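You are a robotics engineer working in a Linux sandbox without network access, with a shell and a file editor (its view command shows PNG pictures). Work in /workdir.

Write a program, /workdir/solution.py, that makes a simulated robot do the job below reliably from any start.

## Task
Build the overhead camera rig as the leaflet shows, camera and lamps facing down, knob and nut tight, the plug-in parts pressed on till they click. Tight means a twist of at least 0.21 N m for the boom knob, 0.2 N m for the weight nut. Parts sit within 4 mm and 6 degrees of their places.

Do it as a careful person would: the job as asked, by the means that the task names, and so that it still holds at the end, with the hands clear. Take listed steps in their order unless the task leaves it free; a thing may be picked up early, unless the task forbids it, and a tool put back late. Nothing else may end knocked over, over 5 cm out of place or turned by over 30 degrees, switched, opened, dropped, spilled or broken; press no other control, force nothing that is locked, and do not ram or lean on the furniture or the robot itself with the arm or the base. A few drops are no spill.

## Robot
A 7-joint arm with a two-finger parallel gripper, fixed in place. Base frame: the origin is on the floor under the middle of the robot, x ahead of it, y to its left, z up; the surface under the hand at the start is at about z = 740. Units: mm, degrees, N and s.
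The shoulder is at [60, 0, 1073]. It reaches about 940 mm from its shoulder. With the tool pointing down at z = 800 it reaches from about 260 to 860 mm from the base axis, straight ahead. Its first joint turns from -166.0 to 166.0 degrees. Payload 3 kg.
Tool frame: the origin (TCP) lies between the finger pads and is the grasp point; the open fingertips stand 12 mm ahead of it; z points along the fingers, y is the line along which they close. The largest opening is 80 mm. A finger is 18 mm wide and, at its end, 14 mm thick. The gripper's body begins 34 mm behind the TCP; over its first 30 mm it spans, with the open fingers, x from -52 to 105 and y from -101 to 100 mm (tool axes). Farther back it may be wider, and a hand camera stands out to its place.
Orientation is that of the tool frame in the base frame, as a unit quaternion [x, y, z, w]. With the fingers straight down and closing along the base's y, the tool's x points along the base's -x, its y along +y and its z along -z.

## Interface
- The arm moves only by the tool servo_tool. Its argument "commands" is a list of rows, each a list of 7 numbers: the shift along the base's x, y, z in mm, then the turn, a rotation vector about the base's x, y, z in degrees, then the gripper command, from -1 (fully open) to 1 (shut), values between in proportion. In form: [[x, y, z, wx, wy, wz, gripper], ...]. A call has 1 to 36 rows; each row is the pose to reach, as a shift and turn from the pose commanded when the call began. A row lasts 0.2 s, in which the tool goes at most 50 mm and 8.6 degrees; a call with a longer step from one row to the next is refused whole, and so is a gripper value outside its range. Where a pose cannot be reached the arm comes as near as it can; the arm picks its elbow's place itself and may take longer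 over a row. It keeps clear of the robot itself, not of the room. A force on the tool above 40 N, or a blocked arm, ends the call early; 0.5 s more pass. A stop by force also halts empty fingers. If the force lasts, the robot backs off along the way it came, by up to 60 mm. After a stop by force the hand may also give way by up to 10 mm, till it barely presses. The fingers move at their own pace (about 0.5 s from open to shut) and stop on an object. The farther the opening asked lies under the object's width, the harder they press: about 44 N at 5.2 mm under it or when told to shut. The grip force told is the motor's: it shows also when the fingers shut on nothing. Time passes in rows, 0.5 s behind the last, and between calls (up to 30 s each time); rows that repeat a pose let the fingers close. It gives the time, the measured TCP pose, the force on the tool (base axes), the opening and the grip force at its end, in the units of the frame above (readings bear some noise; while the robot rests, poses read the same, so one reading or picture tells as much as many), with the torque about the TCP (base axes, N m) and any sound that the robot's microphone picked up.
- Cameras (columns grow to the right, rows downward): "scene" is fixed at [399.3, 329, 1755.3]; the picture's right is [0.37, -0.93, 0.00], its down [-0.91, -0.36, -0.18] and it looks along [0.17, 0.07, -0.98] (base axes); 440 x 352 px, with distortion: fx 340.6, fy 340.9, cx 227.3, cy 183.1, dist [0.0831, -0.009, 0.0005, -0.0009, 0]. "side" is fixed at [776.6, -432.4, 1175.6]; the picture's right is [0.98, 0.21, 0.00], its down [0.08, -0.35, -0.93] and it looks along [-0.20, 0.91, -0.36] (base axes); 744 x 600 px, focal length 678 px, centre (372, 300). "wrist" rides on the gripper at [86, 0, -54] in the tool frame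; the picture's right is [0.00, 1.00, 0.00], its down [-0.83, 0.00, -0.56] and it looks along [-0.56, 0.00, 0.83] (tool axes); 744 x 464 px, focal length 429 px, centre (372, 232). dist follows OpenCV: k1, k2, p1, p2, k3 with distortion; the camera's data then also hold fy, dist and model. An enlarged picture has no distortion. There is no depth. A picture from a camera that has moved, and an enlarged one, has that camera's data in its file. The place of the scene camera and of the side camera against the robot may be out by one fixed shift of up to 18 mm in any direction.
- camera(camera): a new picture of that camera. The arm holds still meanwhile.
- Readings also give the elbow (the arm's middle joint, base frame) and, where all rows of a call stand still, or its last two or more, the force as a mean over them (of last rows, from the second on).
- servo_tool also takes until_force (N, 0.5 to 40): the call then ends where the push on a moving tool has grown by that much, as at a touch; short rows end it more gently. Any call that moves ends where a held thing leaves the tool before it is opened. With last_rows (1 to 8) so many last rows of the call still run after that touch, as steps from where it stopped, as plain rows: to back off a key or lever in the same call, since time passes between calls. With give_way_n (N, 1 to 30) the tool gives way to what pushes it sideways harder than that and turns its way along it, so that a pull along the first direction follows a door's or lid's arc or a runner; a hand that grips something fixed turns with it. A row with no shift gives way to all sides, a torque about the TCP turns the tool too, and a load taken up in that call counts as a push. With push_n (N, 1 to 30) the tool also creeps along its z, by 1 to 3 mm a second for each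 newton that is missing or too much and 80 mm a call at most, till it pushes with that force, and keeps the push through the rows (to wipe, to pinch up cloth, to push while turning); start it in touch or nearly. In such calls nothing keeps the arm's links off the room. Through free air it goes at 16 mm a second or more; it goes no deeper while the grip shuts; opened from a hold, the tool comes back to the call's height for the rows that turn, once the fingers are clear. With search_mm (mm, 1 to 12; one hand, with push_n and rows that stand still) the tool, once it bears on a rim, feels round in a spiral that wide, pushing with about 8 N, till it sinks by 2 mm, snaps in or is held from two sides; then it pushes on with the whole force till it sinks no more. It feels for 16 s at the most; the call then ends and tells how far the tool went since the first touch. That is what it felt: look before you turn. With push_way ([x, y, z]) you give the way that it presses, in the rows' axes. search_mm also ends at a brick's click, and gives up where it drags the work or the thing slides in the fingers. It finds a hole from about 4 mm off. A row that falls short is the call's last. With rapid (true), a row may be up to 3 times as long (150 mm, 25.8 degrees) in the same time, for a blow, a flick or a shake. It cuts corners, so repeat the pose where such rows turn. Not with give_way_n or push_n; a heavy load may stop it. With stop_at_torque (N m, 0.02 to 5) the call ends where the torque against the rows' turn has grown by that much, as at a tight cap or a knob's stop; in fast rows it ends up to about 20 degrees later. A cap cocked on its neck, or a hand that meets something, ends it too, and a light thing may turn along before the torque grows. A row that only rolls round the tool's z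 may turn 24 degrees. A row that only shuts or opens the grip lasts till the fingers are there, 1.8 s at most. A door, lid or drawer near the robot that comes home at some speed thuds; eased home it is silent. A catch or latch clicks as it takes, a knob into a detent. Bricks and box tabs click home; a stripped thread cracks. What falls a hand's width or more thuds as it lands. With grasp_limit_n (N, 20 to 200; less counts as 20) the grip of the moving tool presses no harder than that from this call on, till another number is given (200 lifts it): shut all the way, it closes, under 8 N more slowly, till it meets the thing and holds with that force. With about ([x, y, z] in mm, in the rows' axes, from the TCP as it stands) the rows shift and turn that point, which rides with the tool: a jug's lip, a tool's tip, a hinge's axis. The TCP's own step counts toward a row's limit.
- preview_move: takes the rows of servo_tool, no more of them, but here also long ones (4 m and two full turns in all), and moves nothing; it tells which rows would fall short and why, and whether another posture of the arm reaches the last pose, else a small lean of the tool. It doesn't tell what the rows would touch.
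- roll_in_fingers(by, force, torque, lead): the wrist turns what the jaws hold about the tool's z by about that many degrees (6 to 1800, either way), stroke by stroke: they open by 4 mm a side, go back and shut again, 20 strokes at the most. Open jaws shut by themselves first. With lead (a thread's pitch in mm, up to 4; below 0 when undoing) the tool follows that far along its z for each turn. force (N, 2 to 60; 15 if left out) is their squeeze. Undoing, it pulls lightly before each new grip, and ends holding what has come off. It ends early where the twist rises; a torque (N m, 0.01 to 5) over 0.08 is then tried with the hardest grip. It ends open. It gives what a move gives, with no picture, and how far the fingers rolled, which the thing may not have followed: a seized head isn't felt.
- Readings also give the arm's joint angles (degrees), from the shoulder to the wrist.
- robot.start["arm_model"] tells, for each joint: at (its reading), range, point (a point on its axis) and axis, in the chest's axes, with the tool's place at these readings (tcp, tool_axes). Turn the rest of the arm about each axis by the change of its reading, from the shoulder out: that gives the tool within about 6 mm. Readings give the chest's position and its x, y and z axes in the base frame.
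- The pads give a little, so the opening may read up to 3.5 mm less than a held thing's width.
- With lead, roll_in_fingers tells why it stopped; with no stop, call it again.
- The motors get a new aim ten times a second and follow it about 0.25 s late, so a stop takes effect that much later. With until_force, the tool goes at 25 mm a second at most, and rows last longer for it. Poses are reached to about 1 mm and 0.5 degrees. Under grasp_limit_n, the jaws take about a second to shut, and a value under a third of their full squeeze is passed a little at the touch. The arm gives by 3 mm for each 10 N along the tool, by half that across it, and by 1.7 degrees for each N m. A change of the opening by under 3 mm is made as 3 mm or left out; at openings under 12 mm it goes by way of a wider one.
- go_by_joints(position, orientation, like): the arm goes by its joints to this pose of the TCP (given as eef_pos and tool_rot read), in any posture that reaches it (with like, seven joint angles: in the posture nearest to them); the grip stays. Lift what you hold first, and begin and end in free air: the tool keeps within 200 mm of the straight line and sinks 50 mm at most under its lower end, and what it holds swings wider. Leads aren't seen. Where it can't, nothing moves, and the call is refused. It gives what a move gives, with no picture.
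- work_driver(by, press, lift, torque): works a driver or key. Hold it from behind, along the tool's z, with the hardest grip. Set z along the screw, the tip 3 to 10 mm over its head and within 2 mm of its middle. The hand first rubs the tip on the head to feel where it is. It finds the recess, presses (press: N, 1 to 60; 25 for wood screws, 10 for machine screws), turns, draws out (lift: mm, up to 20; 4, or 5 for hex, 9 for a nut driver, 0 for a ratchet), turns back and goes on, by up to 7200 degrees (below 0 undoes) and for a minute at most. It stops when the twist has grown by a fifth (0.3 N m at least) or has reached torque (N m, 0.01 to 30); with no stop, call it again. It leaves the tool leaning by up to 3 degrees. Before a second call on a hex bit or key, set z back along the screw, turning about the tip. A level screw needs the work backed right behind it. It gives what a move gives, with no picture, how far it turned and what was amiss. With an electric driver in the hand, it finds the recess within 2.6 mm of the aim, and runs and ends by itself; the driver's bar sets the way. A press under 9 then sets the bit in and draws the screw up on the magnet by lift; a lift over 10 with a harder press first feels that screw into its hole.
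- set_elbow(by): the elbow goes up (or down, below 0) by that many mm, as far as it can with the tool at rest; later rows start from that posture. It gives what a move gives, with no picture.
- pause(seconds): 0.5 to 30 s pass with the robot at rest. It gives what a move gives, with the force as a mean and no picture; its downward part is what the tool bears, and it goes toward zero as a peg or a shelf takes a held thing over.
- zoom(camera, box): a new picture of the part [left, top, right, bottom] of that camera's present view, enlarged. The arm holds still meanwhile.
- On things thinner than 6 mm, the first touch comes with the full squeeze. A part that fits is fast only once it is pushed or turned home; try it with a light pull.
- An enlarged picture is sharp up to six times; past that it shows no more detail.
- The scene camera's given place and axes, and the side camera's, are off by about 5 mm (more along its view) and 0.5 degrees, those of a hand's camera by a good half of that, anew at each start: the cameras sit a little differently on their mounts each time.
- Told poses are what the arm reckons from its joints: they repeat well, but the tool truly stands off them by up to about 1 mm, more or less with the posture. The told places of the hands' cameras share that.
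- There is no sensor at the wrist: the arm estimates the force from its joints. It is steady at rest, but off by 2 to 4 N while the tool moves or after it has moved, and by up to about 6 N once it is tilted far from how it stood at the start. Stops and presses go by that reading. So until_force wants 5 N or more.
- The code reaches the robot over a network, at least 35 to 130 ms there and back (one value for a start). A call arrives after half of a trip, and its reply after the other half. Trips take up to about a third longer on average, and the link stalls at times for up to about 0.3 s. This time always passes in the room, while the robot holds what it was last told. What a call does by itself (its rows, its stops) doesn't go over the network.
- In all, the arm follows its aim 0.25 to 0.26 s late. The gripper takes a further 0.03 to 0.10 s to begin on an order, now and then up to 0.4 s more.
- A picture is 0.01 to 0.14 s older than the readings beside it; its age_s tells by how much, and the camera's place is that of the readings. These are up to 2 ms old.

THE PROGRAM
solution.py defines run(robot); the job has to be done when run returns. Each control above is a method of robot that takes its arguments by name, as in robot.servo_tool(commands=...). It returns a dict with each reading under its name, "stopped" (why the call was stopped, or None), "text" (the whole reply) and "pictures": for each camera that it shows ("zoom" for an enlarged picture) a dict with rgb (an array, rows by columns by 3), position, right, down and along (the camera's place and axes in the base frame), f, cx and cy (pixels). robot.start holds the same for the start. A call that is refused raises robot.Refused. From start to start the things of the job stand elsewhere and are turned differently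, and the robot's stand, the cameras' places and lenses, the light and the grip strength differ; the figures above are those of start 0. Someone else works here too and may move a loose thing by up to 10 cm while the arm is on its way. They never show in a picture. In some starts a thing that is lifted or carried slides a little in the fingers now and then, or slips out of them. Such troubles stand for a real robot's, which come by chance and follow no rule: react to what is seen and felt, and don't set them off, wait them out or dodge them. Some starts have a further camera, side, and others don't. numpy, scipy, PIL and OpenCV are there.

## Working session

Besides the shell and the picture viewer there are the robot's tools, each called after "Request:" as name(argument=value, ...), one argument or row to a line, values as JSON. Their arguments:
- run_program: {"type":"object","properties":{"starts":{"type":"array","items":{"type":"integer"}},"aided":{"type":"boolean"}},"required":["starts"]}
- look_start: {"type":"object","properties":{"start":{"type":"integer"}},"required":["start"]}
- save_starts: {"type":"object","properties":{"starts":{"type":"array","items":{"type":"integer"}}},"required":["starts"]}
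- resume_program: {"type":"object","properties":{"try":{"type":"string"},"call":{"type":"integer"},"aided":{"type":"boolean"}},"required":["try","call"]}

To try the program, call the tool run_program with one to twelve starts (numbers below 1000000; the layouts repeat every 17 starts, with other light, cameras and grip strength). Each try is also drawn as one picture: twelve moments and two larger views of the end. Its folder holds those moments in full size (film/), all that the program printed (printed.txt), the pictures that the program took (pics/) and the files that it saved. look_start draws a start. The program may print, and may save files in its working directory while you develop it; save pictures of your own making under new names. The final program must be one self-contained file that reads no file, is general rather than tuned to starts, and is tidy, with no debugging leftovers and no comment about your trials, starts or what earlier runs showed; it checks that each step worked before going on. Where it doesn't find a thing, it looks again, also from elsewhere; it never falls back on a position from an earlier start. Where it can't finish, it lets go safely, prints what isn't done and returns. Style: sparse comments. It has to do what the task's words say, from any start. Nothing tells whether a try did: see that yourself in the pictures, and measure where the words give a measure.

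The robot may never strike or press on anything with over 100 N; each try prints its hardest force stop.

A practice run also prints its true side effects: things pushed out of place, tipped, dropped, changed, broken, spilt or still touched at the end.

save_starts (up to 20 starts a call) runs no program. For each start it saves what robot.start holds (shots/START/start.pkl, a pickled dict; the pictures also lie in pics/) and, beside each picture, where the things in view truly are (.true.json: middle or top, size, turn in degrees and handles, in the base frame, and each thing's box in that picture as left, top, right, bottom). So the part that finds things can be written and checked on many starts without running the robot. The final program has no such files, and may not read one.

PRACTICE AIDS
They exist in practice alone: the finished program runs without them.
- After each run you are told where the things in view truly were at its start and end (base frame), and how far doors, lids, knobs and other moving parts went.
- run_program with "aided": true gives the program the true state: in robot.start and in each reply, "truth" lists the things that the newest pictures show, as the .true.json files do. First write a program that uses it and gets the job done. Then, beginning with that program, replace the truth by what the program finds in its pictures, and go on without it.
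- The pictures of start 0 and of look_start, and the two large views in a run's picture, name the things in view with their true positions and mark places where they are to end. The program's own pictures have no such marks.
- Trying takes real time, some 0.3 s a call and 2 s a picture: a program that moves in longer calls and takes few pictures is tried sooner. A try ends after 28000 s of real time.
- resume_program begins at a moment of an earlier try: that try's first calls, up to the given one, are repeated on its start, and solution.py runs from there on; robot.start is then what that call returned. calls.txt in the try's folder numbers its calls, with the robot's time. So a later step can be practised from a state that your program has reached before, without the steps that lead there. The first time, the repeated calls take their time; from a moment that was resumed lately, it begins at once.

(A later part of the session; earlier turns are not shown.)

```bash
cd /workdir && sed -n 1,480p solution.py
```

```text
import contextlib
import copy
import dataclasses
import functools
import itertools

import cv2
import numpy as np
from numpy.linalg import inv
from scipy.sparse.csgraph import dijkstra
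from scipy.spatial import cKDTree
from scipy.spatial.transform import Rotation

X, Y, Z = np.eye(3)


def unit(v):
    return v / (np.linalg.norm(v, axis=-1, keepdims=True) + 1e-12)


def turn(axis, degrees):
    return cv2.Rodrigues(np.radians(degrees) * np.asarray(axis, float))[0]


def rotvec(R):
    return np.degrees(cv2.Rodrigues(np.ascontiguousarray(R[:3, :3]))[0].ravel())


def pose(p=(0, 0, 0), R=None):
    T = np.eye(4)
    T[:3, 3] = p
    if R is not None:
        T[:3, :3] = R
    return T


def apply(T, P):
    return np.asarray(P, float) @ T[:3, :3].T + T[:3, 3]


def shifted(T, d):
    return pose(T[:3, 3] + d, T[:3, :3])


def nudged(T, d, about):
    """T shifted by d[:3] and turned by the rotation vector d[3:] about a point."""
    R = turn(d[3:], 1)
    return pose(about + d[:3] + R @ (T[:3, 3] - about), R @ T[:3, :3])


def gap(A, B):
    """Distance and angle between two poses."""
    return np.linalg.norm(A[:3, 3] - B[:3, 3]), np.linalg.norm(rotvec(A[:3, :3] @ B[:3, :3].T))


def between(A, B, s):
    R = turn(rotvec(B[:3, :3] @ A[:3, :3].T), s) @ A[:3, :3]
    return pose(A[:3, 3] + s * (B[:3, 3] - A[:3, 3]), R)


def lean(way):
    """The angle of a direction from the upright."""
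    return np.degrees(np.arccos(np.clip(way[..., 2], -1, 1)))


def spins(axis, radians):
    K = np.array([[0, -axis[2], axis[1]], [axis[2], 0, -axis[0]], [-axis[1], axis[0], 0]])
    a = np.asarray(radians)[..., None, None]
    return np.eye(3) + np.sin(a) * K + (1 - np.cos(a)) * (K @ K)


def spread(length, step, least=1):
    n = max(least, int(round(length / step)))
    return (np.arange(n) + 0.5) / n


class Block:
    """A box along its owner's axes."""

    def __init__(self, x, y, z, paint=None, hole=None):
        spans = [s if np.ndim(s) else (-s / 2, s / 2) for s in (x, y, z)]
        self.lo, self.hi = np.array(spans, float).T
        self.paint, self.hole = paint, hole
        self.planes = np.vstack([np.c_[np.eye(3), -self.hi], np.c_[-np.eye(3), self.lo]])
        self.corners = np.array(list(itertools.product(*spans)), float)

    def creases(self, step):
        size, out = self.hi - self.lo, []
        for a, i, j in itertools.product(range(3), (0, 1), (0, 1)):
            if size[a] > 3:
                u = np.roll([[s, i, j] for s in spread(size[a], step, 2)], a, axis=1)
                out.append(np.c_[self.lo + u * size, np.tile(np.eye(3)[a], (len(u), 1))])
        return np.vstack(out)

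    def outline(self, eye, step):
        return np.zeros((0, 6))

    def skin(self, step):
        size, out = self.hi - self.lo, []
        for a, side in itertools.product(range(3), (0, 1)):
            grid = itertools.product([side], spread(size[(a + 1) % 3], step), spread(size[(a + 2) % 3], step))
            u = np.roll(list(grid), a, axis=1)
            out.append(np.c_[self.lo + u * size, np.tile(np.eye(3)[a] * (2 * side - 1), (len(u), 1))])
        return np.vstack(out)


class Rod:
    """An upright cylinder, or a cone if the diameter is a pair."""

    def __init__(self, diameter, z, paint=None, hole=None, at=(0, 0), rims=(0, 1)):
        self.r, self.z = np.broadcast_to(diameter, 2) / 2, np.array(z, float)
        self.at, self.paint, self.hole, self.rims = np.array([*at, 0.0]), paint, hole, rims
        self.slope = (self.r[1] - self.r[0]) / (z[1] - z[0])
        n = self.spokes(np.arange(32) / 32) - self.slope * Z
        side = np.c_[n, -(n @ (self.at + z[0] * Z)) - self.r[0] * 0.997] / np.hypot(1, self.slope)
        self.planes = np.vstack([side, [0, 0, 1, -z[1]], [0, 0, -1, z[0]]])
        self.corners = np.vstack([self.at + h * Z + r * self.spokes(np.arange(16) / 16) for h, r in zip(z, self.r)])
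        self.lo, self.hi = self.corners.min(axis=0), self.corners.max(axis=0)

    @staticmethod
    def spokes(turns):
        a = 2 * np.pi * np.asarray(turns)
        return np.c_[np.cos(a), np.sin(a), 0 * a]

    def creases(self, step):
        out = [np.zeros((0, 6))]
        for i in self.rims:
            d = self.spokes(spread(2 * np.pi * self.r[i], step, 12))
            out.append(np.c_[self.at + self.z[i] * Z + self.r[i] * d, np.cross(Z, d)])
        return np.vstack(out)

    def outline(self, eye, step):
        e, out = eye - self.at, [np.zeros((0, 6))]
        c = (self.r[0] + self.slope * (e[2] - self.z[0])) / max(np.hypot(e[0], e[1]), 1e-6)
        for sign in (-1, 1) if abs(c) < 0.98 else ():
            d = self.spokes([(np.arctan2(e[1], e[0]) + sign * np.arccos(c)) / (2 * np.pi)])
            a, b = self.at + np.outer(self.z, Z) + self.r[:, None] * d
            s = spread(np.linalg.norm(b - a), step)[:, None]
            out.append(np.c_[a + s * (b - a), np.tile(unit(b - a), (len(s), 1))])
        return np.vstack(out)

    def skin(self, step):
        out = []
        for s in spread(np.hypot(np.ptp(self.z), np.ptp(self.r)), step):
            r, z = np.interp(s, (0, 1), self.r), np.interp(s, (0, 1), self.z)
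            d = self.spokes(spread(2 * np.pi * r, step, 6))
            out.append(np.c_[self.at + z * Z + r * d, unit(d - self.slope * Z)])
        for i in (0, 1):
            for r in spread(self.r[i], step) * self.r[i]:
                d = self.spokes(spread(2 * np.pi * r, step, 3))
                out.append(np.c_[self.at + self.z[i] * Z + r * d, np.tile((2 * i - 1) * Z, (len(d), 1))])
        return np.vstack(out)


def depth_in(solid, P):
    return -(P @ solid.planes[:, :3].T + solid.planes[:, 3]).max(axis=1)


def crossing(planes, P, D):
    """The stretch of each ray P + t D that lies within a convex solid."""
    height, rate = P @ planes[:, :3].T + planes[:, 3], D @ planes[:, :3].T
    rate = np.where(np.abs(rate) < 1e-9, 1e-9, rate)
    t = -height / rate
    return np.where(rate < 0, t, 0).max(axis=1).clip(0), np.where(rate > 0, t, 1e6).min(axis=1)


class Shape:
    """A thing made of convex solids, each with one hole at most."""

    def __init__(self, *solids, step=2.0):
        self.solids, self.step = solids, step
        holes = [s.hole for s in solids if s.hole]
        self.creases = np.vstack([s.creases(step) for s in (*solids, *holes)])
        skins, self.paints = [], []
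        for s in solids:
            skin = s.skin(max(4.0, 1.5 * step))
            keep = self.depth(skin[:, :3] + 0.5 * skin[:, 3:]) < 0
            if s.hole:
                keep &= depth_in(s.hole, skin[:, :3]) < -0.5
            skins.append(skin[keep])
            self.paints += [s.paint] * keep.sum()
        self.skin, self.paints = np.vstack(skins), np.array(self.paints)
        cloud = np.vstack([self.creases[:, :3], self.skin[:, :3]])
        self.cloud = cloud[np.unique(np.round(cloud / 4), axis=0, return_index=True)[1]]
        self.corners = np.vstack([s.corners for s in solids])
        lo, hi = self.corners.min(axis=0), self.corners.max(axis=0)
        self.middle, self.size = (lo + hi) / 2, hi - lo
        self.radius = np.linalg.norm(self.corners - self.middle, axis=1).max()

    def hides(self, P, eye, slack=0.4):
        D, far = unit(eye - P), np.linalg.norm(eye - P, axis=1)
        hidden = np.zeros(len(P), bool)
        for s in self.solids:
            a, b = crossing(s.planes, P, D)
            b = np.minimum(b, far)
            through = b - a
            if s.hole:
                c, d = crossing(s.hole.planes, P, D)
                through -= (np.minimum(b, d) - np.maximum(a, c)).clip(0)
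            hidden |= through > slack
        return hidden

    def edges(self, eye):
        E = np.vstack([self.creases] + [s.outline(eye, self.step) for s in self.solids])
        return E[~self.hides(E[:, :3], eye)]

    def depth(self, P):
        return np.max([depth_in(s, P) for s in self.solids], axis=0)


PAINTS = ("black", "grey", "steel", "white", "blue", "green", "orange", "brass", "red", "wood")


def above(x, limit, width):
    return 0.5 + 0.5 * np.tanh((x - limit) / width)


class View:
    """A picture with the tool's pose, the camera's pose on it (x right, y down) and what blocks the sight."""

    def __init__(self, picture, tool, mount, blinds=()):
        self.rgb = np.ascontiguousarray(picture["rgb"], np.uint8)
        self.f, self.centre = picture["f"], np.array([picture["cx"], picture["cy"]]) - 0.5
        self.tool, self.blinds = tool, list(blinds)
        self.tone = cv2.GaussianBlur(np.log(self.rgb.astype(np.float32) + 25), (0, 0), 1.0)
        self.remount(mount)

    def remount(self, mount):
        self.mount, self.camera = mount, self.tool @ mount
        self.eye = self.camera[:3, 3]

    def at(self, tool):
        """The same view as if the tool stood at another pose."""
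        view = copy.copy(self)
        view.tool, view.blinds = tool, [(shape, tool @ inv(self.tool) @ T) for shape, T in self.blinds]
        view.remount(self.mount)
        return view

    def paints(self):
        """How much each pixel looks like each paint; the table top sets the tint and the brightness."""
        r, g, b = np.log(cv2.GaussianBlur(self.rgb.astype(np.float32), (0, 0), 0.8) + 8).transpose(2, 0, 1)
        r, b = r - g, b - g
        wood = (np.abs(r - 0.29) < 0.16) & (np.abs(b + 0.35) < 0.12) & (self.cover(self.blinds) == 0)
        if wood.mean() > 0.03:
            r, b = r - np.median(r[wood]) + 0.27, b - np.median(b[wood]) - 0.345
        g = g - (np.median(g[wood]) if wood.mean() > 0.03 else 4.8)
        plain = above(b - r, -0.4, 0.07) * above(r, -0.27, 0.07) * above(-b, -0.27, 0.07) * above(b, -0.3, 0.07)
        return np.array([
            plain * above(-g, 0.25, 0.2), plain * above(-g, -0.35, 0.2), plain * above(g, -0.6, 0.25),
            plain * above(g, -0.3, 0.25), above(b, 0.2, 0.08) * above(-r, 0.2, 0.1),
            above(-r, 0.22, 0.08) * above(-b, 0.1, 0.08), above(r, 0.54, 0.07) * above(-b, 0.45, 0.1),
            above(-b, 0.62, 0.08) * above(-r, -0.6, 0.08), above(r, 0.65, 0.1) * above(b, -0.45, 0.1),
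            above(-np.hypot(r - 0.28, b + 0.35), -0.17, 0.03)], np.float32)

    def cover(self, items, grow=1):
        """The pixels that these things take up."""
        mask = np.zeros(self.rgb.shape[:2], np.uint8)
        for shape, T in items:
            for solid in shape.solids:
                uv, z = self.project(apply(T, solid.corners))
                if z.min() > 5:
                    cv2.fillConvexPoly(mask, cv2.convexHull(np.round(uv).astype(np.int32)), 1)
        return cv2.dilate(mask, np.ones((2 * grow + 1,) * 2))

    def flatten(self, image, origin, across, along, size):
        """The image as it falls on a plane, which is given by a corner and the steps of its two axes."""
        K = np.array([[self.f, 0, self.centre[0]], [0, self.f, self.centre[1]], [0, 0, 1]])
        H = K @ self.camera[:3, :3].T @ np.c_[across, along, origin - self.eye]
        return cv2.warpPerspective(image, H, size, flags=cv2.INTER_LINEAR | cv2.WARP_INVERSE_MAP)

    def project(self, P):
        Q = (P - self.eye) @ self.camera[:3, :3]
        z = np.maximum(Q[..., 2], 1.0)
        return self.centre + self.f * Q[..., :2] / z[..., None], z

    def sees(self, P, others=(), border=4):
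        uv, z = self.project(P)
        ok = (z > 20) & np.all((uv > border) & (uv < np.array(self.rgb.shape[1::-1]) - border), axis=1)
        ray = unit(P - self.eye)
        for shape, T in (*self.blinds, *others):
            to = apply(T, shape.middle) - self.eye
            near = np.flatnonzero(ok & (to @ to - (ray @ to) ** 2 < (shape.radius + 2) ** 2))
            if len(near):
                ok[near] = ~shape.hides(apply(inv(T), P[near]), apply(inv(T), self.eye))
        return ok

    def edges(self, shape, T, others=()):
        """Points of the shape's visible edges, and the normals of their planes of sight."""
        E = shape.edges(apply(inv(T), self.eye))
        P = apply(T, E[:, :3])
        N = np.cross(unit(P - self.eye), E[:, 3:] @ T[:3, :3].T)
        ok = (np.linalg.norm(N, axis=1) > 0.3) & self.sees(P, others)
        return P[ok], unit(N[ok])

    def steps(self, P, N, reach):
        """Where, in mm along N, the picture has sharp steps near each point, and how clear they are."""
        uv = self.project(P)[0]
        n = self.project(P + 0.1 * N)[0] - uv
        t = unit(self.project(P + 0.1 * unit(np.cross(N, P - self.eye)))[0] - uv)
        across = np.c_[-t[:, 1], t[:, 0]]
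        scale = 10 * np.sum(n * across, axis=1)
        half = int(reach * np.median(np.abs(scale))) + 7
        k = np.arange(-half, half + 1)
        profile = 0
        for side in np.linspace(-1, 1, 5) * min(3, 2 * np.median(np.abs(scale))):
            at = ((uv + side * t)[:, None] + k[None, :, None] * across[:, None]).astype(np.float32)
            profile += cv2.remap(self.tone, at[..., 0], at[..., 1], cv2.INTER_LINEAR, None, cv2.BORDER_REPLICATE)
        slope = np.gradient(profile / 5, axis=1)
        sharp = np.linalg.norm(slope - 0.7 * cv2.blur(slope, (11, 1)), axis=2)
        a, b, c = sharp[:, :-2], sharp[:, 1:-1], sharp[:, 2:]
        peak = (b >= a) & (b > c) & (b >= 0.35 * cv2.dilate(b, np.ones((1, 11))))
        fine = np.clip(0.5 * (a - c) / np.minimum(a - 2 * b + c, -1e-6), -0.5, 0.5)
        clear = peak * b ** 2 / (b ** 2 + 0.02 ** 2)
        best = np.argsort(-clear, axis=1)[:, :8]
        offset = (k[1:-1] + fine) / scale[:, None]
        return np.take_along_axis(offset, best, 1), np.take_along_axis(clear, best, 1)


def sightings(items, views, reach, others=(), within=None):
    """Edge points of the items in all views, with their normals and the picture's steps near them."""
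    found = [(np.zeros((0, 3)), np.zeros((0, 3)), np.zeros((0, 8)), np.zeros((0, 8)))]
    for view, item in itertools.product(views, items):
        P, N = view.edges(*item, [*others, *(i for i in items if i is not item)])
        if within:
            near = np.linalg.norm(P - within[0], axis=1) < within[1]
            P, N = P[near], N[near]
        if len(P) > 2:
            found.append((P, N, *view.steps(P, N, reach)))
    return [np.vstack(column) for column in zip(*found)]


def fit(items, views, slack, others=(), sigmas=(1.5, 0.7, 0.35), axes=np.eye(3), within=None):
    """The rigid motion that lays the items on the pictures' edges, and the share of edges that agree.

    slack holds the expected error along and about the axes; within, a point and a radius, limits the edges used.
    """
    basis = np.kron(np.eye(2), axes) * np.asarray(slack, float)
    about = within[0] if within else apply(items[0][1], items[0][0].middle)
    D, x, score = np.eye(4), np.zeros(6), 0.0
    for sigma in sigmas:
        P, N, offset, clear = sightings([(s, D @ T) for s, T in items], views, 2.5 * sigma, others, within)
        if len(P) < 12:
            return np.eye(4), 0.0
        J = np.c_[N, np.radians(np.cross(P - apply(D, about), N))] @ basis
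        dx = np.zeros(6)
        for _ in range(10):
            vote = clear * np.exp(-0.5 * ((offset - (J @ dx)[:, None]) / sigma) ** 2)
            total = vote.sum(axis=1)
            weighted = J.T * total / (total + 0.3) * 0.25 / sigma ** 2
            aim = (vote * offset).sum(axis=1) / (total + 1e-9)
            dx = np.linalg.solve(weighted @ J + np.eye(6), weighted @ aim - x)
        x = x + dx
        D, score = nudged(np.eye(4), basis @ x, about), vote.max(axis=1).mean()
    return D, score


def boom_shape():
    solids = [
        Rod(30, (0, 13.6), "grey", at=(-70, 0)),
        Rod(7.8, (13.6, 55), at=(-70, 0)),
        Block((-59, -16), 19.8, (0, 13.6), "grey"),
        Block(32, 32, (0, 19.6), "grey", Block(13.5, 13.5, (-0.01, 19.61))),
        Block((16, 101), 19.8, (0, 13.6), "grey"),
        Rod(5.5, (13.6, 24.2), at=(62, 0)),
        Block((101, 169), 51.4, (0, 3.8), "grey", Rod(35, (-0.01, 3.81), at=(135, 0))),
        Block((101, 169), 51.4, (3.8, 13.5), "grey", Block((104.2, 165.8), 45.4, (3.79, 13.51))),
    ]
    for side in (-1, 1):
        at = (135, 62 * side)
        solids.append(Rod(42.7, (0, 11.5), "grey", Rod(33.2, (-0.01, 11.51), at=at), at=at))
        solids.append(Block((127, 143), sorted((25.7 * side, 42 * side)), (0, 11), "grey"))
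    return Shape(*solids, step=2.5)


def blind(diameter, depth):
    return Rod(diameter, (-0.01, depth), rims=(0,))


class Kind:
    """A sort of part.

    symmetry: equal turns about z (0: round). tilts: the turns (axis, degrees) in which it can rest.
    grips: the closing axis, the width along it, and the spans of the faces along the other two axes.
    skirt: the height that the fingers must keep above at its seat.
    """

    def __init__(self, name, shape, symmetry, paint, tilts, grips, skirt=2.0, joint="loose", soft=False):
        self.name, self.shape, self.symmetry, self.paint = name, shape, symmetry, paint
        self.grips, self.skirt, self.joint, self.soft = grips, skirt, joint, soft
        self.rests = [self.resting(turn(*tilt)) for tilt in tilts]
        self.core = shape.skin[shape.paints == paint, :3].mean(axis=0)

    def resting(self, R, floor=0.0):
        """The pose in which it lies on a floor, turned by R, with its middle over the origin."""
        return pose(np.r_[-(R @ self.shape.middle)[:2], floor - (self.shape.corners @ R[2]).min()], R)

    def as_laid_out(self, T):
        return abs(T[2, 2] - self.rests[0][2, 2]) < 0.01

    def teeters(self, rest):
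        """Poses from which it settles into a way of resting when it is let go."""
        axes = [axis for axis in (X, Y)[not self.symmetry:] if abs(axis @ rest[:3, 2]) < 0.5]
        pairs = ([self.resting(turn(axis, share * angle) @ rest[:3, :3]) for share in (1, 1.6)]
                 for angle in (15, -15, 22, -22) for axis in axes)
        return [T for T, further in pairs if (apply(further, self.shape.middle) - apply(T, self.shape.middle))[2] > 0]

    def settled(self, T):
        """The pose, set level if it is within a few degrees of a way of resting."""
        ups = np.array([(rest @ S)[2, :3] for rest in self.rests for S in self.alike(2)]) @ T[:3, :3].T
        tilt = np.degrees(np.cross(ups[ups[:, 2].argmax()], Z))
        return nudged(T, np.r_[0, 0, 0, tilt], apply(T, self.shape.middle)) if np.linalg.norm(tilt) < 5 else T

    def alike(self, step=15):
        return [pose(R=turn(Z, a)) for a in np.arange(0, 360, 360 / self.symmetry if self.symmetry else step)]


UP, SIDE, FLANK, OVER = (Z, 0), (Y, 90), (X, 90), (X, 180)
AXIS = (0, 0)

BASE = Kind("base", Shape(
    Rod(130, (0, 15.7), "black"), Rod((130, 122.2), (15.7, 20), "black", rims=(1,)),
    Block(18, 18, (20, 40.6), "steel"), step=2.5),
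    4, "black", [UP], [(1, 18, (-8, 8), (22, 40))])
THICK = Kind("thick pole", Shape(
    Block(27, 27, (0, 85), "blue", Block(18.6, 18.6, (-0.01, 23))), Block(15.2, 15.2, (85, 104), "steel")),
    4, "blue", [SIDE, UP], [(1, 27, (-12, 12), (25, 84))], joint="snap")
THIN = Kind("thin pole", Shape(
    Block(23, 23, (0, 79.7), "steel", Block(15.8, 15.8, (-0.01, 21))), Block(13, 13, (79.7, 98.3), "steel"),
    Rod(8, (98.3, 111.8), "steel")),
    4, "steel", [UP, SIDE], [(1, 23, (-10, 10), (25, 79))], joint="snap")
BOOM = Kind("boom", boom_shape(), 1, "grey", [UP], [
    (1, 32, (-15, 15), (1, 19)), (1, 20, (27, 90), (1, 13)), (1, 20, (-46, -27), (1, 13))])
KNOB = Kind("boom knob", Shape(Rod(33, (0, 17), "orange", blind(9, 14)), step=1.5),
            0, "orange", [UP, OVER, SIDE], [(1, 33, AXIS, (1, 17)), (2, 18, (-10, 10), (-10, 10))], 3, "screw")
WEIGHT = Kind("counterweight", Shape(
    Rod(39.8, (0, 8.8), "steel", Rod(9.3, (-0.01, 8.81))),
    Rod((39.8, 38.4), (8.8, 10), "steel", Rod((9.3, 11.4), (8.79, 10.01), rims=(1,)), rims=(1,)), step=1.5),
    0, "steel", [UP, SIDE], [(1, 40, AXIS, (0, 10)), (2, 10, (-14, 14), (-14, 14))], 1.5)
NUT = Kind("weight nut", Shape(Rod(27, (0, 15.9), "brass", blind(9, 13)), step=1.5),
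           0, "brass", [UP, OVER, SIDE], [(1, 27, AXIS, (1, 16)), (2, 17, (-8, 8), (-8, 8))], 3, "screw")
CAMERA = Kind("camera", Shape(
    Rod(31, (0, 13), "black"), Block(58, 41.2, (13, 37.3), "black"),
    Block(41.9, 29.6, (37.3, 42), "black", Block(36.7, 24.6, (38, 42.01)))),
    2, "black", [UP, OVER, FLANK, SIDE], [(1, 43, (-24, 24), (14, 37)), (0, 59, (-17, 17), (14, 37))], 24.5)
BATTERY = Kind("battery", Shape(
    Block(35, 23, (0, 0.5), "green"), Block(36, 24, (0.5, 18), "green"), Block(34, 22, (18, 19), "green"), step=1.5),
    2, "green", [UP, OVER, FLANK, SIDE], [(1, 24, (-17, 17), (1, 17)), (0, 36, (-11, 11), (1, 17))], 7, "snap")
LAMP = Kind("lamp", Shape(
    Rod(31.6, (0, 13.7), "white"), Rod(40.2, (13.7, 27.7), "white"),
    Rod((40.2, 36.2), (27.7, 30), "white", rims=(1,)), Rod(12, (30, 30.2), rims=(1,)), step=1.5),
    0, "white", [UP, OVER, SIDE, (Y, 72.6)], [(1, 40, AXIS, (14, 28)), (2, 30, (-10, 10), (-10, 10))], 16)
MICROPHONE = Kind("microphone", Shape(
    Rod(19.7, (0, 30), "black", blind(6.5, 12)), Rod(14, (30, 45.5), "steel"),
    Rod((14, 10), (45.5, 47.6), "steel", rims=(1,)), step=1.5),
    0, "black", [SIDE, UP], [(1, 20, AXIS, (1, 29)), (2, 48, (-4, 4), (-4, 4))], joint="snap")
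WINDSHIELD = Kind("windshield", Shape(
    Rod(28, (0, 17.5), "red", blind(15, 17)), Rod((28, 25.2), (17.5, 24.4), "red", rims=()),
    Rod((25.2, 13.2), (24.4, 30), "red", rims=()), step=1.5),
    0, "red", [UP, SIDE], [(1, 28, AXIS, (1, 19))], joint="snap", soft=True)


UPPER, FORE, PALM = np.array([[82.5, 0, 316], [-82.5, 0, 384], [-88, 0, 207]])
FORE_BALLS = np.array([[0, 75, 0, 58], [0, 85, -80, 45], [0, 45, -160, 55], [0, 0, -240, 65], [0, 0, -350, 90]])
PALM_BALLS = np.array([[0, -25, 0, 60], [-45, -10, 0, 60], [-88, 0, 0, 58], [-88, 0, 60, 50]])
DOWN = np.diag([-1.0, 1.0, -1.0])


class Chain:
    """The arm's kinematics."""

    def __init__(self, start):
        model = start["arm_model"]
        self.shoulder = np.add(start["chest position"], model["point"][0])
        self.low, self.high = np.array(model["range"], float).T

    def forward(self, q):
        """The tool's pose, and balls (x, y, z, radius) that fill the forearm and the wrist."""
        r = [turn(axis, a) for axis, a in zip((Z, Y, Z, Y, Z, Y, Z), q)]
        upper = r[0] @ r[1] @ r[2]
```

```bash
cd /workdir && sed -n 481,960p solution.py
```

```text
        fore = upper @ r[3] @ r[4]
        palm = fore @ r[5]
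        wrist = self.shoulder + upper @ (UPPER + r[3] @ FORE)
        balls = np.vstack([FORE_BALLS[:, :3] @ fore.T, PALM_BALLS[:, :3] @ palm.T]) + wrist
        return pose(wrist + palm @ PALM, palm @ r[6]), np.c_[balls, np.r_[FORE_BALLS[:, 3], PALM_BALLS[:, 3]]]

    def solutions(self, T):
        q7 = np.radians(np.arange(self.low[6] + 1, self.high[6], 2.5))
        palm = T[:3, :3] @ spins(Z, -q7)
        wrist = T[:3, 3] - self.shoulder - palm @ PALM
        a, b = np.linalg.norm(UPPER), np.linalg.norm(FORE)
        bend = (np.sum(wrist ** 2, axis=1) - a * a - b * b) / (2 * a * b)
        ok = np.abs(bend) < 1
        q7, palm, wrist = q7[ok], palm[ok], wrist[ok]
        q4 = np.arccos(bend[ok]) + np.arccos(UPPER @ FORE / (a * b))
        s4, s6 = spins(Y, -q4) @ UPPER + FORE, np.einsum("nij,ni->nj", palm, wrist)
        rise = s4[:, 2] / np.hypot(s6[:, 0], s6[:, 2])
        out = []
        for sign in (-1, 1):
            q6 = sign * np.arccos(rise.clip(-1, 1)) - np.arctan2(s6[:, 0], s6[:, 2])
            s5 = np.einsum("nij,nj->ni", spins(Y, q6), s6)
            q5 = np.arctan2(s4[:, 1], s4[:, 0]) - np.arctan2(s5[:, 1], s5[:, 0])
            upper = palm @ spins(Y, -q6) @ spins(Z, -q5) @ spins(Y, -q4)
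            for s in (-1, 1):
                q1 = np.arctan2(s * upper[:, 1, 2], s * upper[:, 0, 2])
                q3 = np.arctan2(s * upper[:, 2, 1], -s * upper[:, 2, 0])
                q = np.c_[q1, s * np.arccos(upper[:, 2, 2].clip(-1, 1)), q3, q4, q5, q6, q7]
                out.append(q[np.abs(rise) < 1])
        q = (np.degrees(np.vstack(out)) - self.low) % 360 + self.low
        return q[np.all(q < self.high, axis=1)]

    def strain(self, q):
        """How awkward postures are; above 10 they are too near a limit."""
        room = np.minimum(q - self.low, self.high - q)
        room[..., 3] = np.minimum(1.6 * room[..., 3], q[..., 3] - 27)
        twisted = (q[..., 2] / 45) ** 2 + (q[..., 2] / 60) ** 4 + (q[..., 4] / 70) ** 2
        return np.sum((1 - room / 35).clip(0) ** 3, axis=-1) * 25 + twisted + ((-q[..., 1] - 35).clip(0) / 8) ** 2

    def posture(self, T, near=None, within=15):
        """The easiest joint angles for a pose, or those nearest to given ones, and their strain."""
        q = self.solutions(T)
        if not len(q):
            return None, np.inf
        strain = self.strain(q)
        best = np.argmin(strain if near is None else strain + np.sum((q - near) ** 2, axis=1) / within ** 2)
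        return q[best], strain[best]

    def postures(self, T):
        """Workable postures for a pose, with the elbow in different places, the easiest first."""
        q = self.solutions(T)
        strain = self.strain(q) if len(q) else np.zeros(0)
        while len(q) and strain.min() < 11:
            best = q[strain.argmin()]
            yield best, strain.min()
            strain[np.abs(q[:, 6] - best[6]) < 14] = np.inf


EYE = np.array([86.0, 0, -54])
BODY = [
    [(-22, 22), (-102, 102), (-60, -34)], [(-31, 31), (-102, 102), (-100, -60)],
    [(-52, -30), (-17, 17), (-93, -51)], [(70, 105), (-14, 14), (-77, -38)], [(30, 75), (-6, 6), (-100, -62)],
    [(-45, 45), (-100, 100), (-135, -100)], [(-45, 45), (-45, 45), (-160, -135)]]


class Hull:
    """Boxes (spans along x, y, z) that move together, each with the distance it has to keep."""

    def __init__(self, boxes, margins):
        self.lo, self.hi = np.array(boxes, np.float32).transpose(2, 0, 1)[..., None]
        self.margins = np.broadcast_to(np.float32(margins), len(boxes))
        self.corners = np.array([corner for box in boxes for corner in itertools.product(*box)], float)

    def spare(self, P, extra=0):
        """The least room beyond the margins, up to 15 mm, from points in the hull's own frame."""
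        P = np.ascontiguousarray(P.T, np.float32)
        near = np.all((P > self.lo.min(axis=0) - 25) & (P < self.hi.max(axis=0) + 25), axis=0)
        out = np.maximum(np.maximum(self.lo - P[:, near], P[:, near] - self.hi), 0)
        room = (np.sqrt(np.sum(out * out, axis=1)) - self.margins[:, None]).min(axis=0)
        return float((room - np.broadcast_to(extra, len(near))[near]).min(initial=15))

    def above(self, plane):
        """The least room beyond the margins from planes in the hull's own frame."""
        return (plane[..., :3] @ self.corners.T + plane[..., 3:] - np.repeat(self.margins, 8)).min(axis=-1)


def finger_boxes(opening, grow=0):
    return [[(-9.5 - grow, 9.5 + grow), sorted((s * opening / 2, s * (opening / 2 + thick + grow))), z]
            for s in (-1, 1) for thick, z in ((14, (-9, 12 + grow)), (26, (-34, -9)))]


@functools.cache
def hand(opening):
    return Hull(finger_boxes(opening) + BODY, [1.4] * 4 + [4, 4, 5, 6, 6, 8, 8])


@functools.cache
def fingers(opening):
    return Shape(*(Block(*box) for box in finger_boxes(opening, 1.2)), step=30)


@functools.cache
def hull_of(shape):
    return Hull([list(zip(s.lo, s.hi)) for s in shape.solids], 2.0)


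class Room:
    """What the arm has to keep clear of: points with an extra margin each, and planes."""

    def __init__(self, things, fixtures, planes):
        clouds = [np.c_[apply(T, shape.cloud), np.zeros(len(shape.cloud))] for shape, T in things]
        points = np.vstack([*clouds, *fixtures, [0, 0, 0, 0]])
        self.tree, self.extra, self.planes = cKDTree(points[:, :3]), points[:, 3], np.array(planes)
        self.points = np.float32([*points.T[:3], np.ones(len(points))])

    def spare(self, hull, T):
        return min(hull.spare((np.float32(inv(T)[:3]) @ self.points).T, self.extra), hull.above(self.planes @ T).min())

    def spare_round(self, balls):
        far = np.minimum(self.tree.query(balls[:, :3], distance_upper_bound=140)[0],
                         (balls[:, :3] @ self.planes[:, :3].T + self.planes[:, 3]).min(axis=1))
        return (far - balls[:, 3]).min() - 10

    def spare_for(self, tool, balls, opening, load=None):
        """The room left round the arm, the hand and what it holds."""
        room = min(self.spare_round(balls), self.spare(hand(round(opening)), tool))
        return min(room, self.spare(hull_of(load.kind.shape), tool @ inv(load.hold))) if load else room


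class Trouble(Exception):
    """A step did not go as planned."""


class NoWay(Trouble):
    """A move was not begun."""


class NoPlan(Trouble):
    """No move is known that would help."""


@dataclasses.dataclass
class Load:
    """A held part; hold is the tool's pose in the part's frame."""

    kind: Kind
    hold: np.ndarray
    width: float
    astray: bool = False


def camera_of(picture):
    axes = np.c_[picture["right"], picture["down"], picture["along"]]
    return pose(picture["position"], Rotation.from_matrix(axes).as_matrix())


class Arm:
    """The robot's controls, in absolute poses."""

    def __init__(self, robot):
        self.robot, self.chain, self.load, self.sounds = robot, Chain(robot.start), None, ""
        self.note(robot.start)
        self.grip = float(np.clip(1 - self.opening / 40, -1, 1))
        self.mount = self.told_mount = inv(self.tool) @ camera_of(robot.start["pictures"]["wrist"])

    def note(self, reply):
        self.tool = pose(reply["eef_pos"], Rotation.from_quat(reply["tool_rot"]).as_matrix())
        self.q, self.opening, self.squeeze = np.array(reply["joint angles"]), reply["opening"], reply["finger_force"]
        self.force, self.stopped = np.array(reply.get("mean force", reply["contact_force"])), reply.get("stopped")
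        self.sounds += str(reply.get("heard", ""))

    def call(self, control, **arguments):
        try:
            self.note(getattr(self.robot, control)(**arguments))
        except self.robot.Refused as refusal:
            raise NoWay(f"{control} was refused: {refusal}") from None
        if self.load and (self.opening < self.load.width - 9 or self.squeeze < 1):
            name, self.load = self.load.kind.name, None
            raise Trouble(f"the {name} slipped out of the fingers")

    def shift(self, by=(0, 0, 0), rows=3, **options):
        self.call("servo_tool", commands=[[*map(float, by), 0, 0, 0, self.grip]] * rows, **options)

    def follow(self, poses, **options):
        """Go through the poses, one a row; only a call with options may be stopped."""
        while poses:
            turned = np.array([gap(self.tool, T)[1] for T in poses[:34]] + [180])
            count = max(1, np.argmax(turned > 150))
            now, poses = poses[:count], poses[count:]
            rows = [[*(T[:3, 3] - self.tool[:3, 3]), *rotvec(T @ inv(self.tool)), self.grip] for T in now]
            self.call("servo_tool", commands=np.array(rows + rows[-1:] * 2).tolist(), **options)
            if self.stopped and options:
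                return
            if self.stopped:
                raise Trouble(f"the arm was stopped: {self.stopped}")

    def line(self, T, step=20.0, **options):
        far, angle = gap(self.tool, T)
        n = int(max(far / step, angle / min(6, step))) + 1
        self.follow([between(self.tool, T, (k + 1) / n) for k in range(n)], **options)

    def reach(self, T, step=20.0):
        """A straight move that ends right on the pose."""
        for _ in range(3):
            self.line(T, step)
            far, angle = gap(self.tool, T)
            if far < 0.25 and angle < 0.3:
                return
        if far > 1.5 or angle > 1.5:
            raise Trouble("the arm does not reach its aim")

    def swing(self, start, end, speed):
        """Go along a straight line in the joints, starting and ending gently, and bring the elbow after."""
        for n in itertools.count(2):
            shares = np.arange(n + 1) / n
            shares = 0.4 * shares + 0.3 * (1 - np.cos(np.pi * shares))
            poses = [self.chain.forward(start + s * (end - start))[0] for s in shares]
            if np.all(np.array([gap(*pair) for pair in zip(poses, poses[1:])]) / speed < (42, 7.5)):
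                break
        self.follow(poses[1:])
        if np.abs(self.q - end).max() > 10:
            place, turned = self.tool[:3, 3].tolist(), Rotation.from_matrix(self.tool[:3, :3]).as_quat().tolist()
            with contextlib.suppress(NoWay):
                self.call("go_by_joints", position=place, orientation=turned, like=end.tolist())

    def open(self, opening):
        self.load, self.grip = None, float(np.clip(1 - opening / 40, -1, 1))
        if abs(self.opening - opening) > 1 or self.grip == 1:
            self.shift()

    def roll(self, by, lead, torque):
        self.call("roll_in_fingers", by=by, force=30, torque=torque, lead=lead)
        self.grip = float(np.clip(1 - self.opening / 40, -1, 1))

    def look(self):
        picture = self.robot.camera(camera="wrist")["pictures"]["wrist"]
        tool = camera_of(picture) @ inv(self.told_mount)
        return View(picture, tool, self.mount, [(fingers(round(self.opening)), tool)])


def telling(shape, T):
    """Which points of a skin show their paint; of steel and of tall things only the tops do."""
    tall = np.ptp(shape.corners @ T[2, :3]) > 80
    return shape.skin[:, 3:] @ T[2, :3] > np.where(tall | (shape.paints == "steel"), 0.6, -0.5)


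def match(kind, T, layers):
    """How well the paints agree with a part at a pose."""
    shape = kind.shape
    shown = telling(shape, T) & shape.paints.astype(bool)
    P, N = apply(T, shape.skin[shown, :3]), shape.skin[shown, 3:] @ T[:3, :3].T
    paint = [PAINTS.index(p) for p in shape.paints[shown]]
    hits, seen = 0, 0.03 * len(P)
    for view, free in layers:
        u, v = np.round(view.project(P)[0]).astype(int).clip(0, np.array(free.shape[::-1]) - 1).T
        weight = np.sum(N * unit(view.eye - P), axis=1).clip(0) * free[v, u]
        hits, seen = hits + weight @ view.paints[paint, v, u], seen + weight.sum()
    return hits / seen


def uncovered(views, items):
    """Each view with the pixels that are not hidden by or given to these things."""
    layers = []
    for view in views:
        free = 1 - view.cover([*view.blinds, *items]).astype(np.float32)
        free[[0, -1]] = free[:, [0, -1]] = 0
        layers.append((view, free))
    return layers


def seeds(kind, rest, layers, centre, count):
    """Spots (x, y, yaw in radians) where the part's paint shows in a patch of its outline."""
    shape, cell, size = kind.shape, 3.0, 400
    P = apply(rest, shape.skin[telling(shape, rest) & (shape.paints == kind.paint), :3])
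    corner = np.r_[centre[:2] - cell * size / 2, P[:, 2].mean()]
    plane = corner, cell * X, cell * Y, (size, size)
    hits = sum(v.flatten(v.paints[PAINTS.index(kind.paint)] * free, *plane) for v, free in layers)
    share = hits / (0.2 + sum(v.flatten(free, *plane) for v, free in layers))
    half, scores = int(shape.radius / cell) + 8, []
    oblong = kind.symmetry == 1 or abs(rest[2, 2]) < 0.7
    yaws = np.radians(np.arange(0, 360, 3 if kind.symmetry == 1 else 15) if oblong else [0])
    for yaw in yaws:
        patch = np.zeros((2 * half + 1,) * 2, np.float32)
        i, j = np.round((P @ spins(Z, yaw).T)[:, :2] / cell).astype(int).T + half
        patch[j, i] = 1
        patch = cv2.morphologyEx(patch, cv2.MORPH_CLOSE, np.ones((3, 3)))
        ring = cv2.dilate(patch, np.ones((11, 11))) - cv2.dilate(patch, np.ones((3, 3)))
        scores.append(cv2.filter2D(share, -1, patch / patch.sum() - 0.8 * ring / ring.sum()))
    peak, best = np.max(scores, axis=0), np.argmax(scores, axis=0)
    j, i = np.nonzero((peak >= cv2.dilate(peak, np.ones((11, 11)))) & (peak > 0.08))
    return np.c_[corner[:2] + cell * np.c_[i, j], yaws[best[j, i]]][np.argsort(-peak[j, i])[:count]]


def placed(rest, spot):
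    return pose((spot[0], spot[1], 0), spins(Z, spot[2])) @ rest


def polish(kind, T, views, others, sigmas, swings=(0,)):
    """The best fit of a resting part, tried from several turns about the upright."""
    tries = []
    for swing in swings:
        start = nudged(T, np.array([0, 0, 0, 0, 0, swing]), apply(T, kind.core))
        D, score = fit([(kind.shape, start)], views, (5, 5, 0.2, 0.05, 0.05, 8), others, sigmas)
        tries.append((score, D @ start))
    return max(tries, key=lambda t: t[0])


def swings(kind, T):
    if kind.symmetry == 1:
        return (0,)
    if abs(T[2, 2]) < 0.7:
        return (0, 180, 12, -12, 192, 168) if kind.shape.size[2] > 45 else range(0, 360, 20)
    return range(0, 360 // kind.symmetry, 15) if kind.symmetry else (0,)


def on_ground(kind, T, layers, ground):
    """The share of a paint in a ring round a part."""
    middle = apply(T, kind.shape.middle)
    reach = np.linalg.norm((apply(T, kind.shape.corners) - middle)[:, :2], axis=1).max() + 9
    P = middle * (1, 1, 0) + reach * Rod.spokes(spread(1, 0.025)) + Z * apply(T, kind.shape.corners)[:, 2].min()
    hits, seen = 0, 1
    for view, free in layers:
        u, v = np.round(view.project(P)[0]).astype(int).clip(0, np.array(free.shape[::-1]) - 1).T
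        weight = free[v, u] * (1 - view.cover([(kind.shape, T)]))[v, u]
        hits, seen = hits + weight @ view.paints[PAINTS.index(ground), v, u], seen + weight.sum()
    return hits / seen


def sight(kind, rests, views, others, centre, count=4, ground="wood"):
    """Possible poses of a part in the views, each after a mark for how well edges and paints agree."""
    layers, found = uncovered(views, others), []
    for rest in rests:
        starts = (placed(rest, spot) for spot in seeds(kind, rest, layers, centre, 30))
        likely = (T for T in starts if match(kind, T, layers) > 0.25 and on_ground(kind, T, layers, ground) > 0.3)
        for start in itertools.islice(likely, count):
            edge, T = polish(kind, start, views, others, (4, 2, 1), swings(kind, start))
            found.append((edge * np.sqrt(match(kind, T, layers)), T))
    return found


def evidence(kind, T, views, others):
    """How many more of a part's edge points are borne out by the views than not."""
    offset, clear = sightings([(kind.shape, T)], views, 1, others)[2:]
    return np.sum((clear * np.exp(-0.5 * (offset / 0.3) ** 2)).max(axis=1, initial=0) - 0.3)


def bore_shows(kind, T, views, others):
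    """Above 0 if the dark bore of a knob or nut is at the end where the pose has it."""
    ring, vote = Rod.spokes(spread(12, 1)), 0
    for view, (z, sign) in itertools.product(views, ((0, 1), (kind.shape.size[2], -1))):
        P = apply(T, np.vstack([1.5 * ring, 8.5 * ring]) + (z - 0.3 * sign) * Z)
        facing = sign * T[:3, 2] @ unit(P[0] - view.eye)
        if facing > 0.25 and view.sees(P, others).all():
            u, v = np.round(view.project(P)[0]).astype(int).T
            inner, outer = np.median(view.tone[v, u].mean(axis=1).reshape(2, -1), axis=1)
            vote += sign * facing * np.clip(outer - inner - 0.15, -0.2, 0.2)
    return vote


def attitude(kind, guess, views, others):
    """The pose of a part that may lie in any way near a guess, and the share of its edges that agree."""
    shape, layers = kind.shape, uncovered(views, others)
    middle, slack = apply(guess, shape.middle), (4, 4, 4, 12, 12, 12)
    turns = [turn(Z, yaw) @ rest[:3, :3] for rest in kind.rests for yaw in range(0, 360, 20)]
    turns += list(Rotation.random(300 if kind.symmetry else 80, 0).as_matrix())
    poses = [guess] + [pose(middle - R @ shape.middle, R) for R in turns]
    for sigmas, keep in (((4, 2), 24), ((2, 1, 0.5), 6)):
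        fits = [(*fit([(shape, T)], views, slack, others, sigmas), T) for T in poses]
        poses = [D @ T for D, _, T in sorted(fits, key=lambda f: -f[1])[:keep]]
    flips = [nudged(np.eye(4), np.r_[0, 0, 0, 180 * axis], shape.size[2] / 2 * Z) for axis in (0 * X, X)]
    found = []
    for T in (kind.settled(T @ flip) for T in poses for flip in flips):
        D, edge = fit([(shape, T)], views, (1, 1, 1, 0.1, 0.1, 2), others, (1, 0.5, 0.3))
        bore = bore_shows(kind, D @ T, views, others) if kind.joint == "screw" else 0
        mark = evidence(kind, D @ T, views, others) * (0.5 + match(kind, D @ T, layers)) * (1 + 0.4 * np.sign(bore))
        found.append((mark, D @ T, edge))
    return max(found, key=lambda f: f[0])[1:]


def nearest_alike(kind, T, like):
    """Among the poses that look the same as T, the one turned least from another."""
    M = T[:3, :3].T @ like[:3, :3]
    angle, step = np.degrees(np.arctan2(M[1, 0] - M[0, 1], M[0, 0] + M[1, 1])), 360 / (kind.symmetry or 3600)
    return T @ pose(R=turn(Z, step * round(angle / step)))


def landmarks(views):
    """Points in the room that are recognised in two of the views."""
    sift, seen, points = cv2.SIFT_create(contrastThreshold=0.02), [], [np.zeros((0, 3))]
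    for view in views:
        keys, looks = sift.detectAndCompute(view.rgb[..., 1].copy(), 1 - view.cover(view.blinds, 4))
        if len(keys) > 2:
            rays = np.c_[(np.array([key.pt for key in keys]) - view.centre) / view.f, np.ones(len(keys))]
            seen.append((view.eye, unit(rays @ view.camera[:3, :3].T), looks))
    for (eye, rays, looks), (eye2, rays2, looks2) in itertools.combinations(seen, 2):
        pairs = cv2.BFMatcher().knnMatch(looks, looks2, 2)
        pairs = np.array([(m.queryIdx, m.trainIdx) for m, n in pairs if m.distance < 0.8 * n.distance], int)
        a, b = rays[pairs.reshape(-1, 2)[:, 0]], rays2[pairs.reshape(-1, 2)[:, 1]]
        n = np.cross(a, b)
        wide = np.linalg.norm(n, axis=1) + 1e-9
        far = np.sum(np.cross(eye2 - eye, b) * n, axis=1) / wide ** 2
        good = (np.abs(n @ (eye2 - eye)) < 3 * wide) & (wide > 0.12) & (far > 150) & (far < 900)
        points.append((eye + far[:, None] * a)[good])
    return np.vstack(points)


def find_leaflet(views, table):
    """The pose of the leaflet's foot (x along it, y to its back), its width and its slant."""
    P, rng, best = landmarks(views), np.random.default_rng(0), []
    P = P[(P[:, 2] > table + 15) & (P[:, 2] < table + 330)]
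    for a, b, c in P[rng.integers(len(P), size=(600, 3))] if len(P) > 30 else ():
        normal = unit(np.cross(b - a, c - a))
        on = P[np.abs((P - a) @ normal) < 5]
        if 0.1 < abs(normal[2]) < 0.5 and len(on) > len(best):
            best = on
    if len(best) < 30:
        return None
    middle = np.median(best, axis=0)
    best = best[np.linalg.norm(best - middle, axis=1) < 280]
    normal = np.linalg.svd(best - best.mean(axis=0), full_matrices=False)[2][2]
    back = unit(-normal * np.sign(normal[2]) * (1, 1, 0))
    along, slant = np.cross(back, Z), np.arcsin(abs(normal[2]))
    up = np.cos(slant) * Z + np.sin(slant) * back
    foot = best.mean(axis=0) - up * (best[:, 2].mean() - table) / up[2]
    strip = foot - 400 * along + 8 * up, 2 * along, 4 * up, (400, 6)
    layers = uncovered(views, [])
    wood = sum(view.flatten(view.paints[-1] * free, *strip) for view, free in layers).sum(axis=0)
    wood /= 1 + sum(view.flatten(free, *strip) for view, free in layers).sum(axis=0)
    spots = (best - foot) @ along
    ends = []
    for side, end in zip((-1, 1), np.percentile(spots, (1, 99))):
        beyond = np.arange(end, end + 90 * side, 2 * side).clip(-398, 398)
        ends.append(beyond[np.argmax(np.r_[wood[(beyond[:-1] / 2 + 200).astype(int)] > 0.5, True])])
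    return pose(foot + np.mean(ends) * along, np.c_[along, back, Z]), ends[1] - ends[0], np.degrees(slant)


class Bench:
    """The table top, what is bare of it, and the fixed things on it."""

    CELL, SIZE = 5.0, 320

    def __init__(self, height, centre):
        self.height, self.centre, self.boards, self.walls, self.bulk = height, centre, [], [], []
        self.corner = np.r_[centre[:2] - self.CELL * self.SIZE / 2, 0]
        self.bare = self.clutter = np.zeros((self.SIZE,) * 2, bool)

    def add_leaflet(self, foot, width, slant):
        board = Shape(Block(width, (0, 6), (0, 305)), step=8), foot @ pose(R=turn(X, -slant))
        stand = Shape(Block(width, (10, 95), (0, 20)), step=8), foot
        back = foot[:3, 1]
        self.boards, self.walls = [board, stand], [[*-back, back @ foot[:3, 3] + 125]]
        self.bulk = [np.c_[apply(T, shape.cloud), np.full(len(shape.cloud), 4)] for shape, T in self.boards]

    def chart(self, views, things):
        """Mark where the views show bare wood, and where something else that is not one of the things."""
        plane = self.corner + self.height * Z, self.CELL * X, self.CELL * Y, (self.SIZE,) * 2
        layers = uncovered(views, [*things, *self.boards])
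        seen = np.array([view.flatten(cv2.erode(free, np.ones((5, 5))), *plane) > 0.99 for view, free in layers])
        wood = np.array([view.flatten(view.paints[-1], *plane) > 0.3 for view in views]) & seen
        self.bare = wood.sum(axis=0) > 0.6 * seen.sum(axis=0)
        clutter = (seen.any(axis=0) & ~wood.any(axis=0)).astype(np.uint8)
        self.clutter = cv2.morphologyEx(clutter, cv2.MORPH_OPEN, np.ones((4, 4))) > 0
        for thing in things:
            self.claim(*thing)

    def cell(self, P):
        index = np.round((P - self.corner) / self.CELL).astype(int).clip(0, self.SIZE - 1)
        return index[..., 1], index[..., 0]

    def cells(self, mask):
        return self.corner + self.CELL * np.argwhere(mask)[:, ::-1] @ np.eye(2, 3) + self.height * Z

    def claim(self, shape, T):
        """The table round a known part is no clutter."""
        tree = cKDTree(apply(T, shape.cloud)[:, :2])
        far = tree.query(self.cells(np.ones_like(self.bare))[:, :2], distance_upper_bound=40)[0]
        self.clutter = self.clutter & (far.reshape(self.bare.shape) > 30)
        self.bare = self.bare | (far.reshape(self.bare.shape) < 12)

    def room(self, things, planes=()):
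        rim = self.clutter & (cv2.erode(self.clutter.astype(np.uint8), np.ones((3, 3))) == 0)
```

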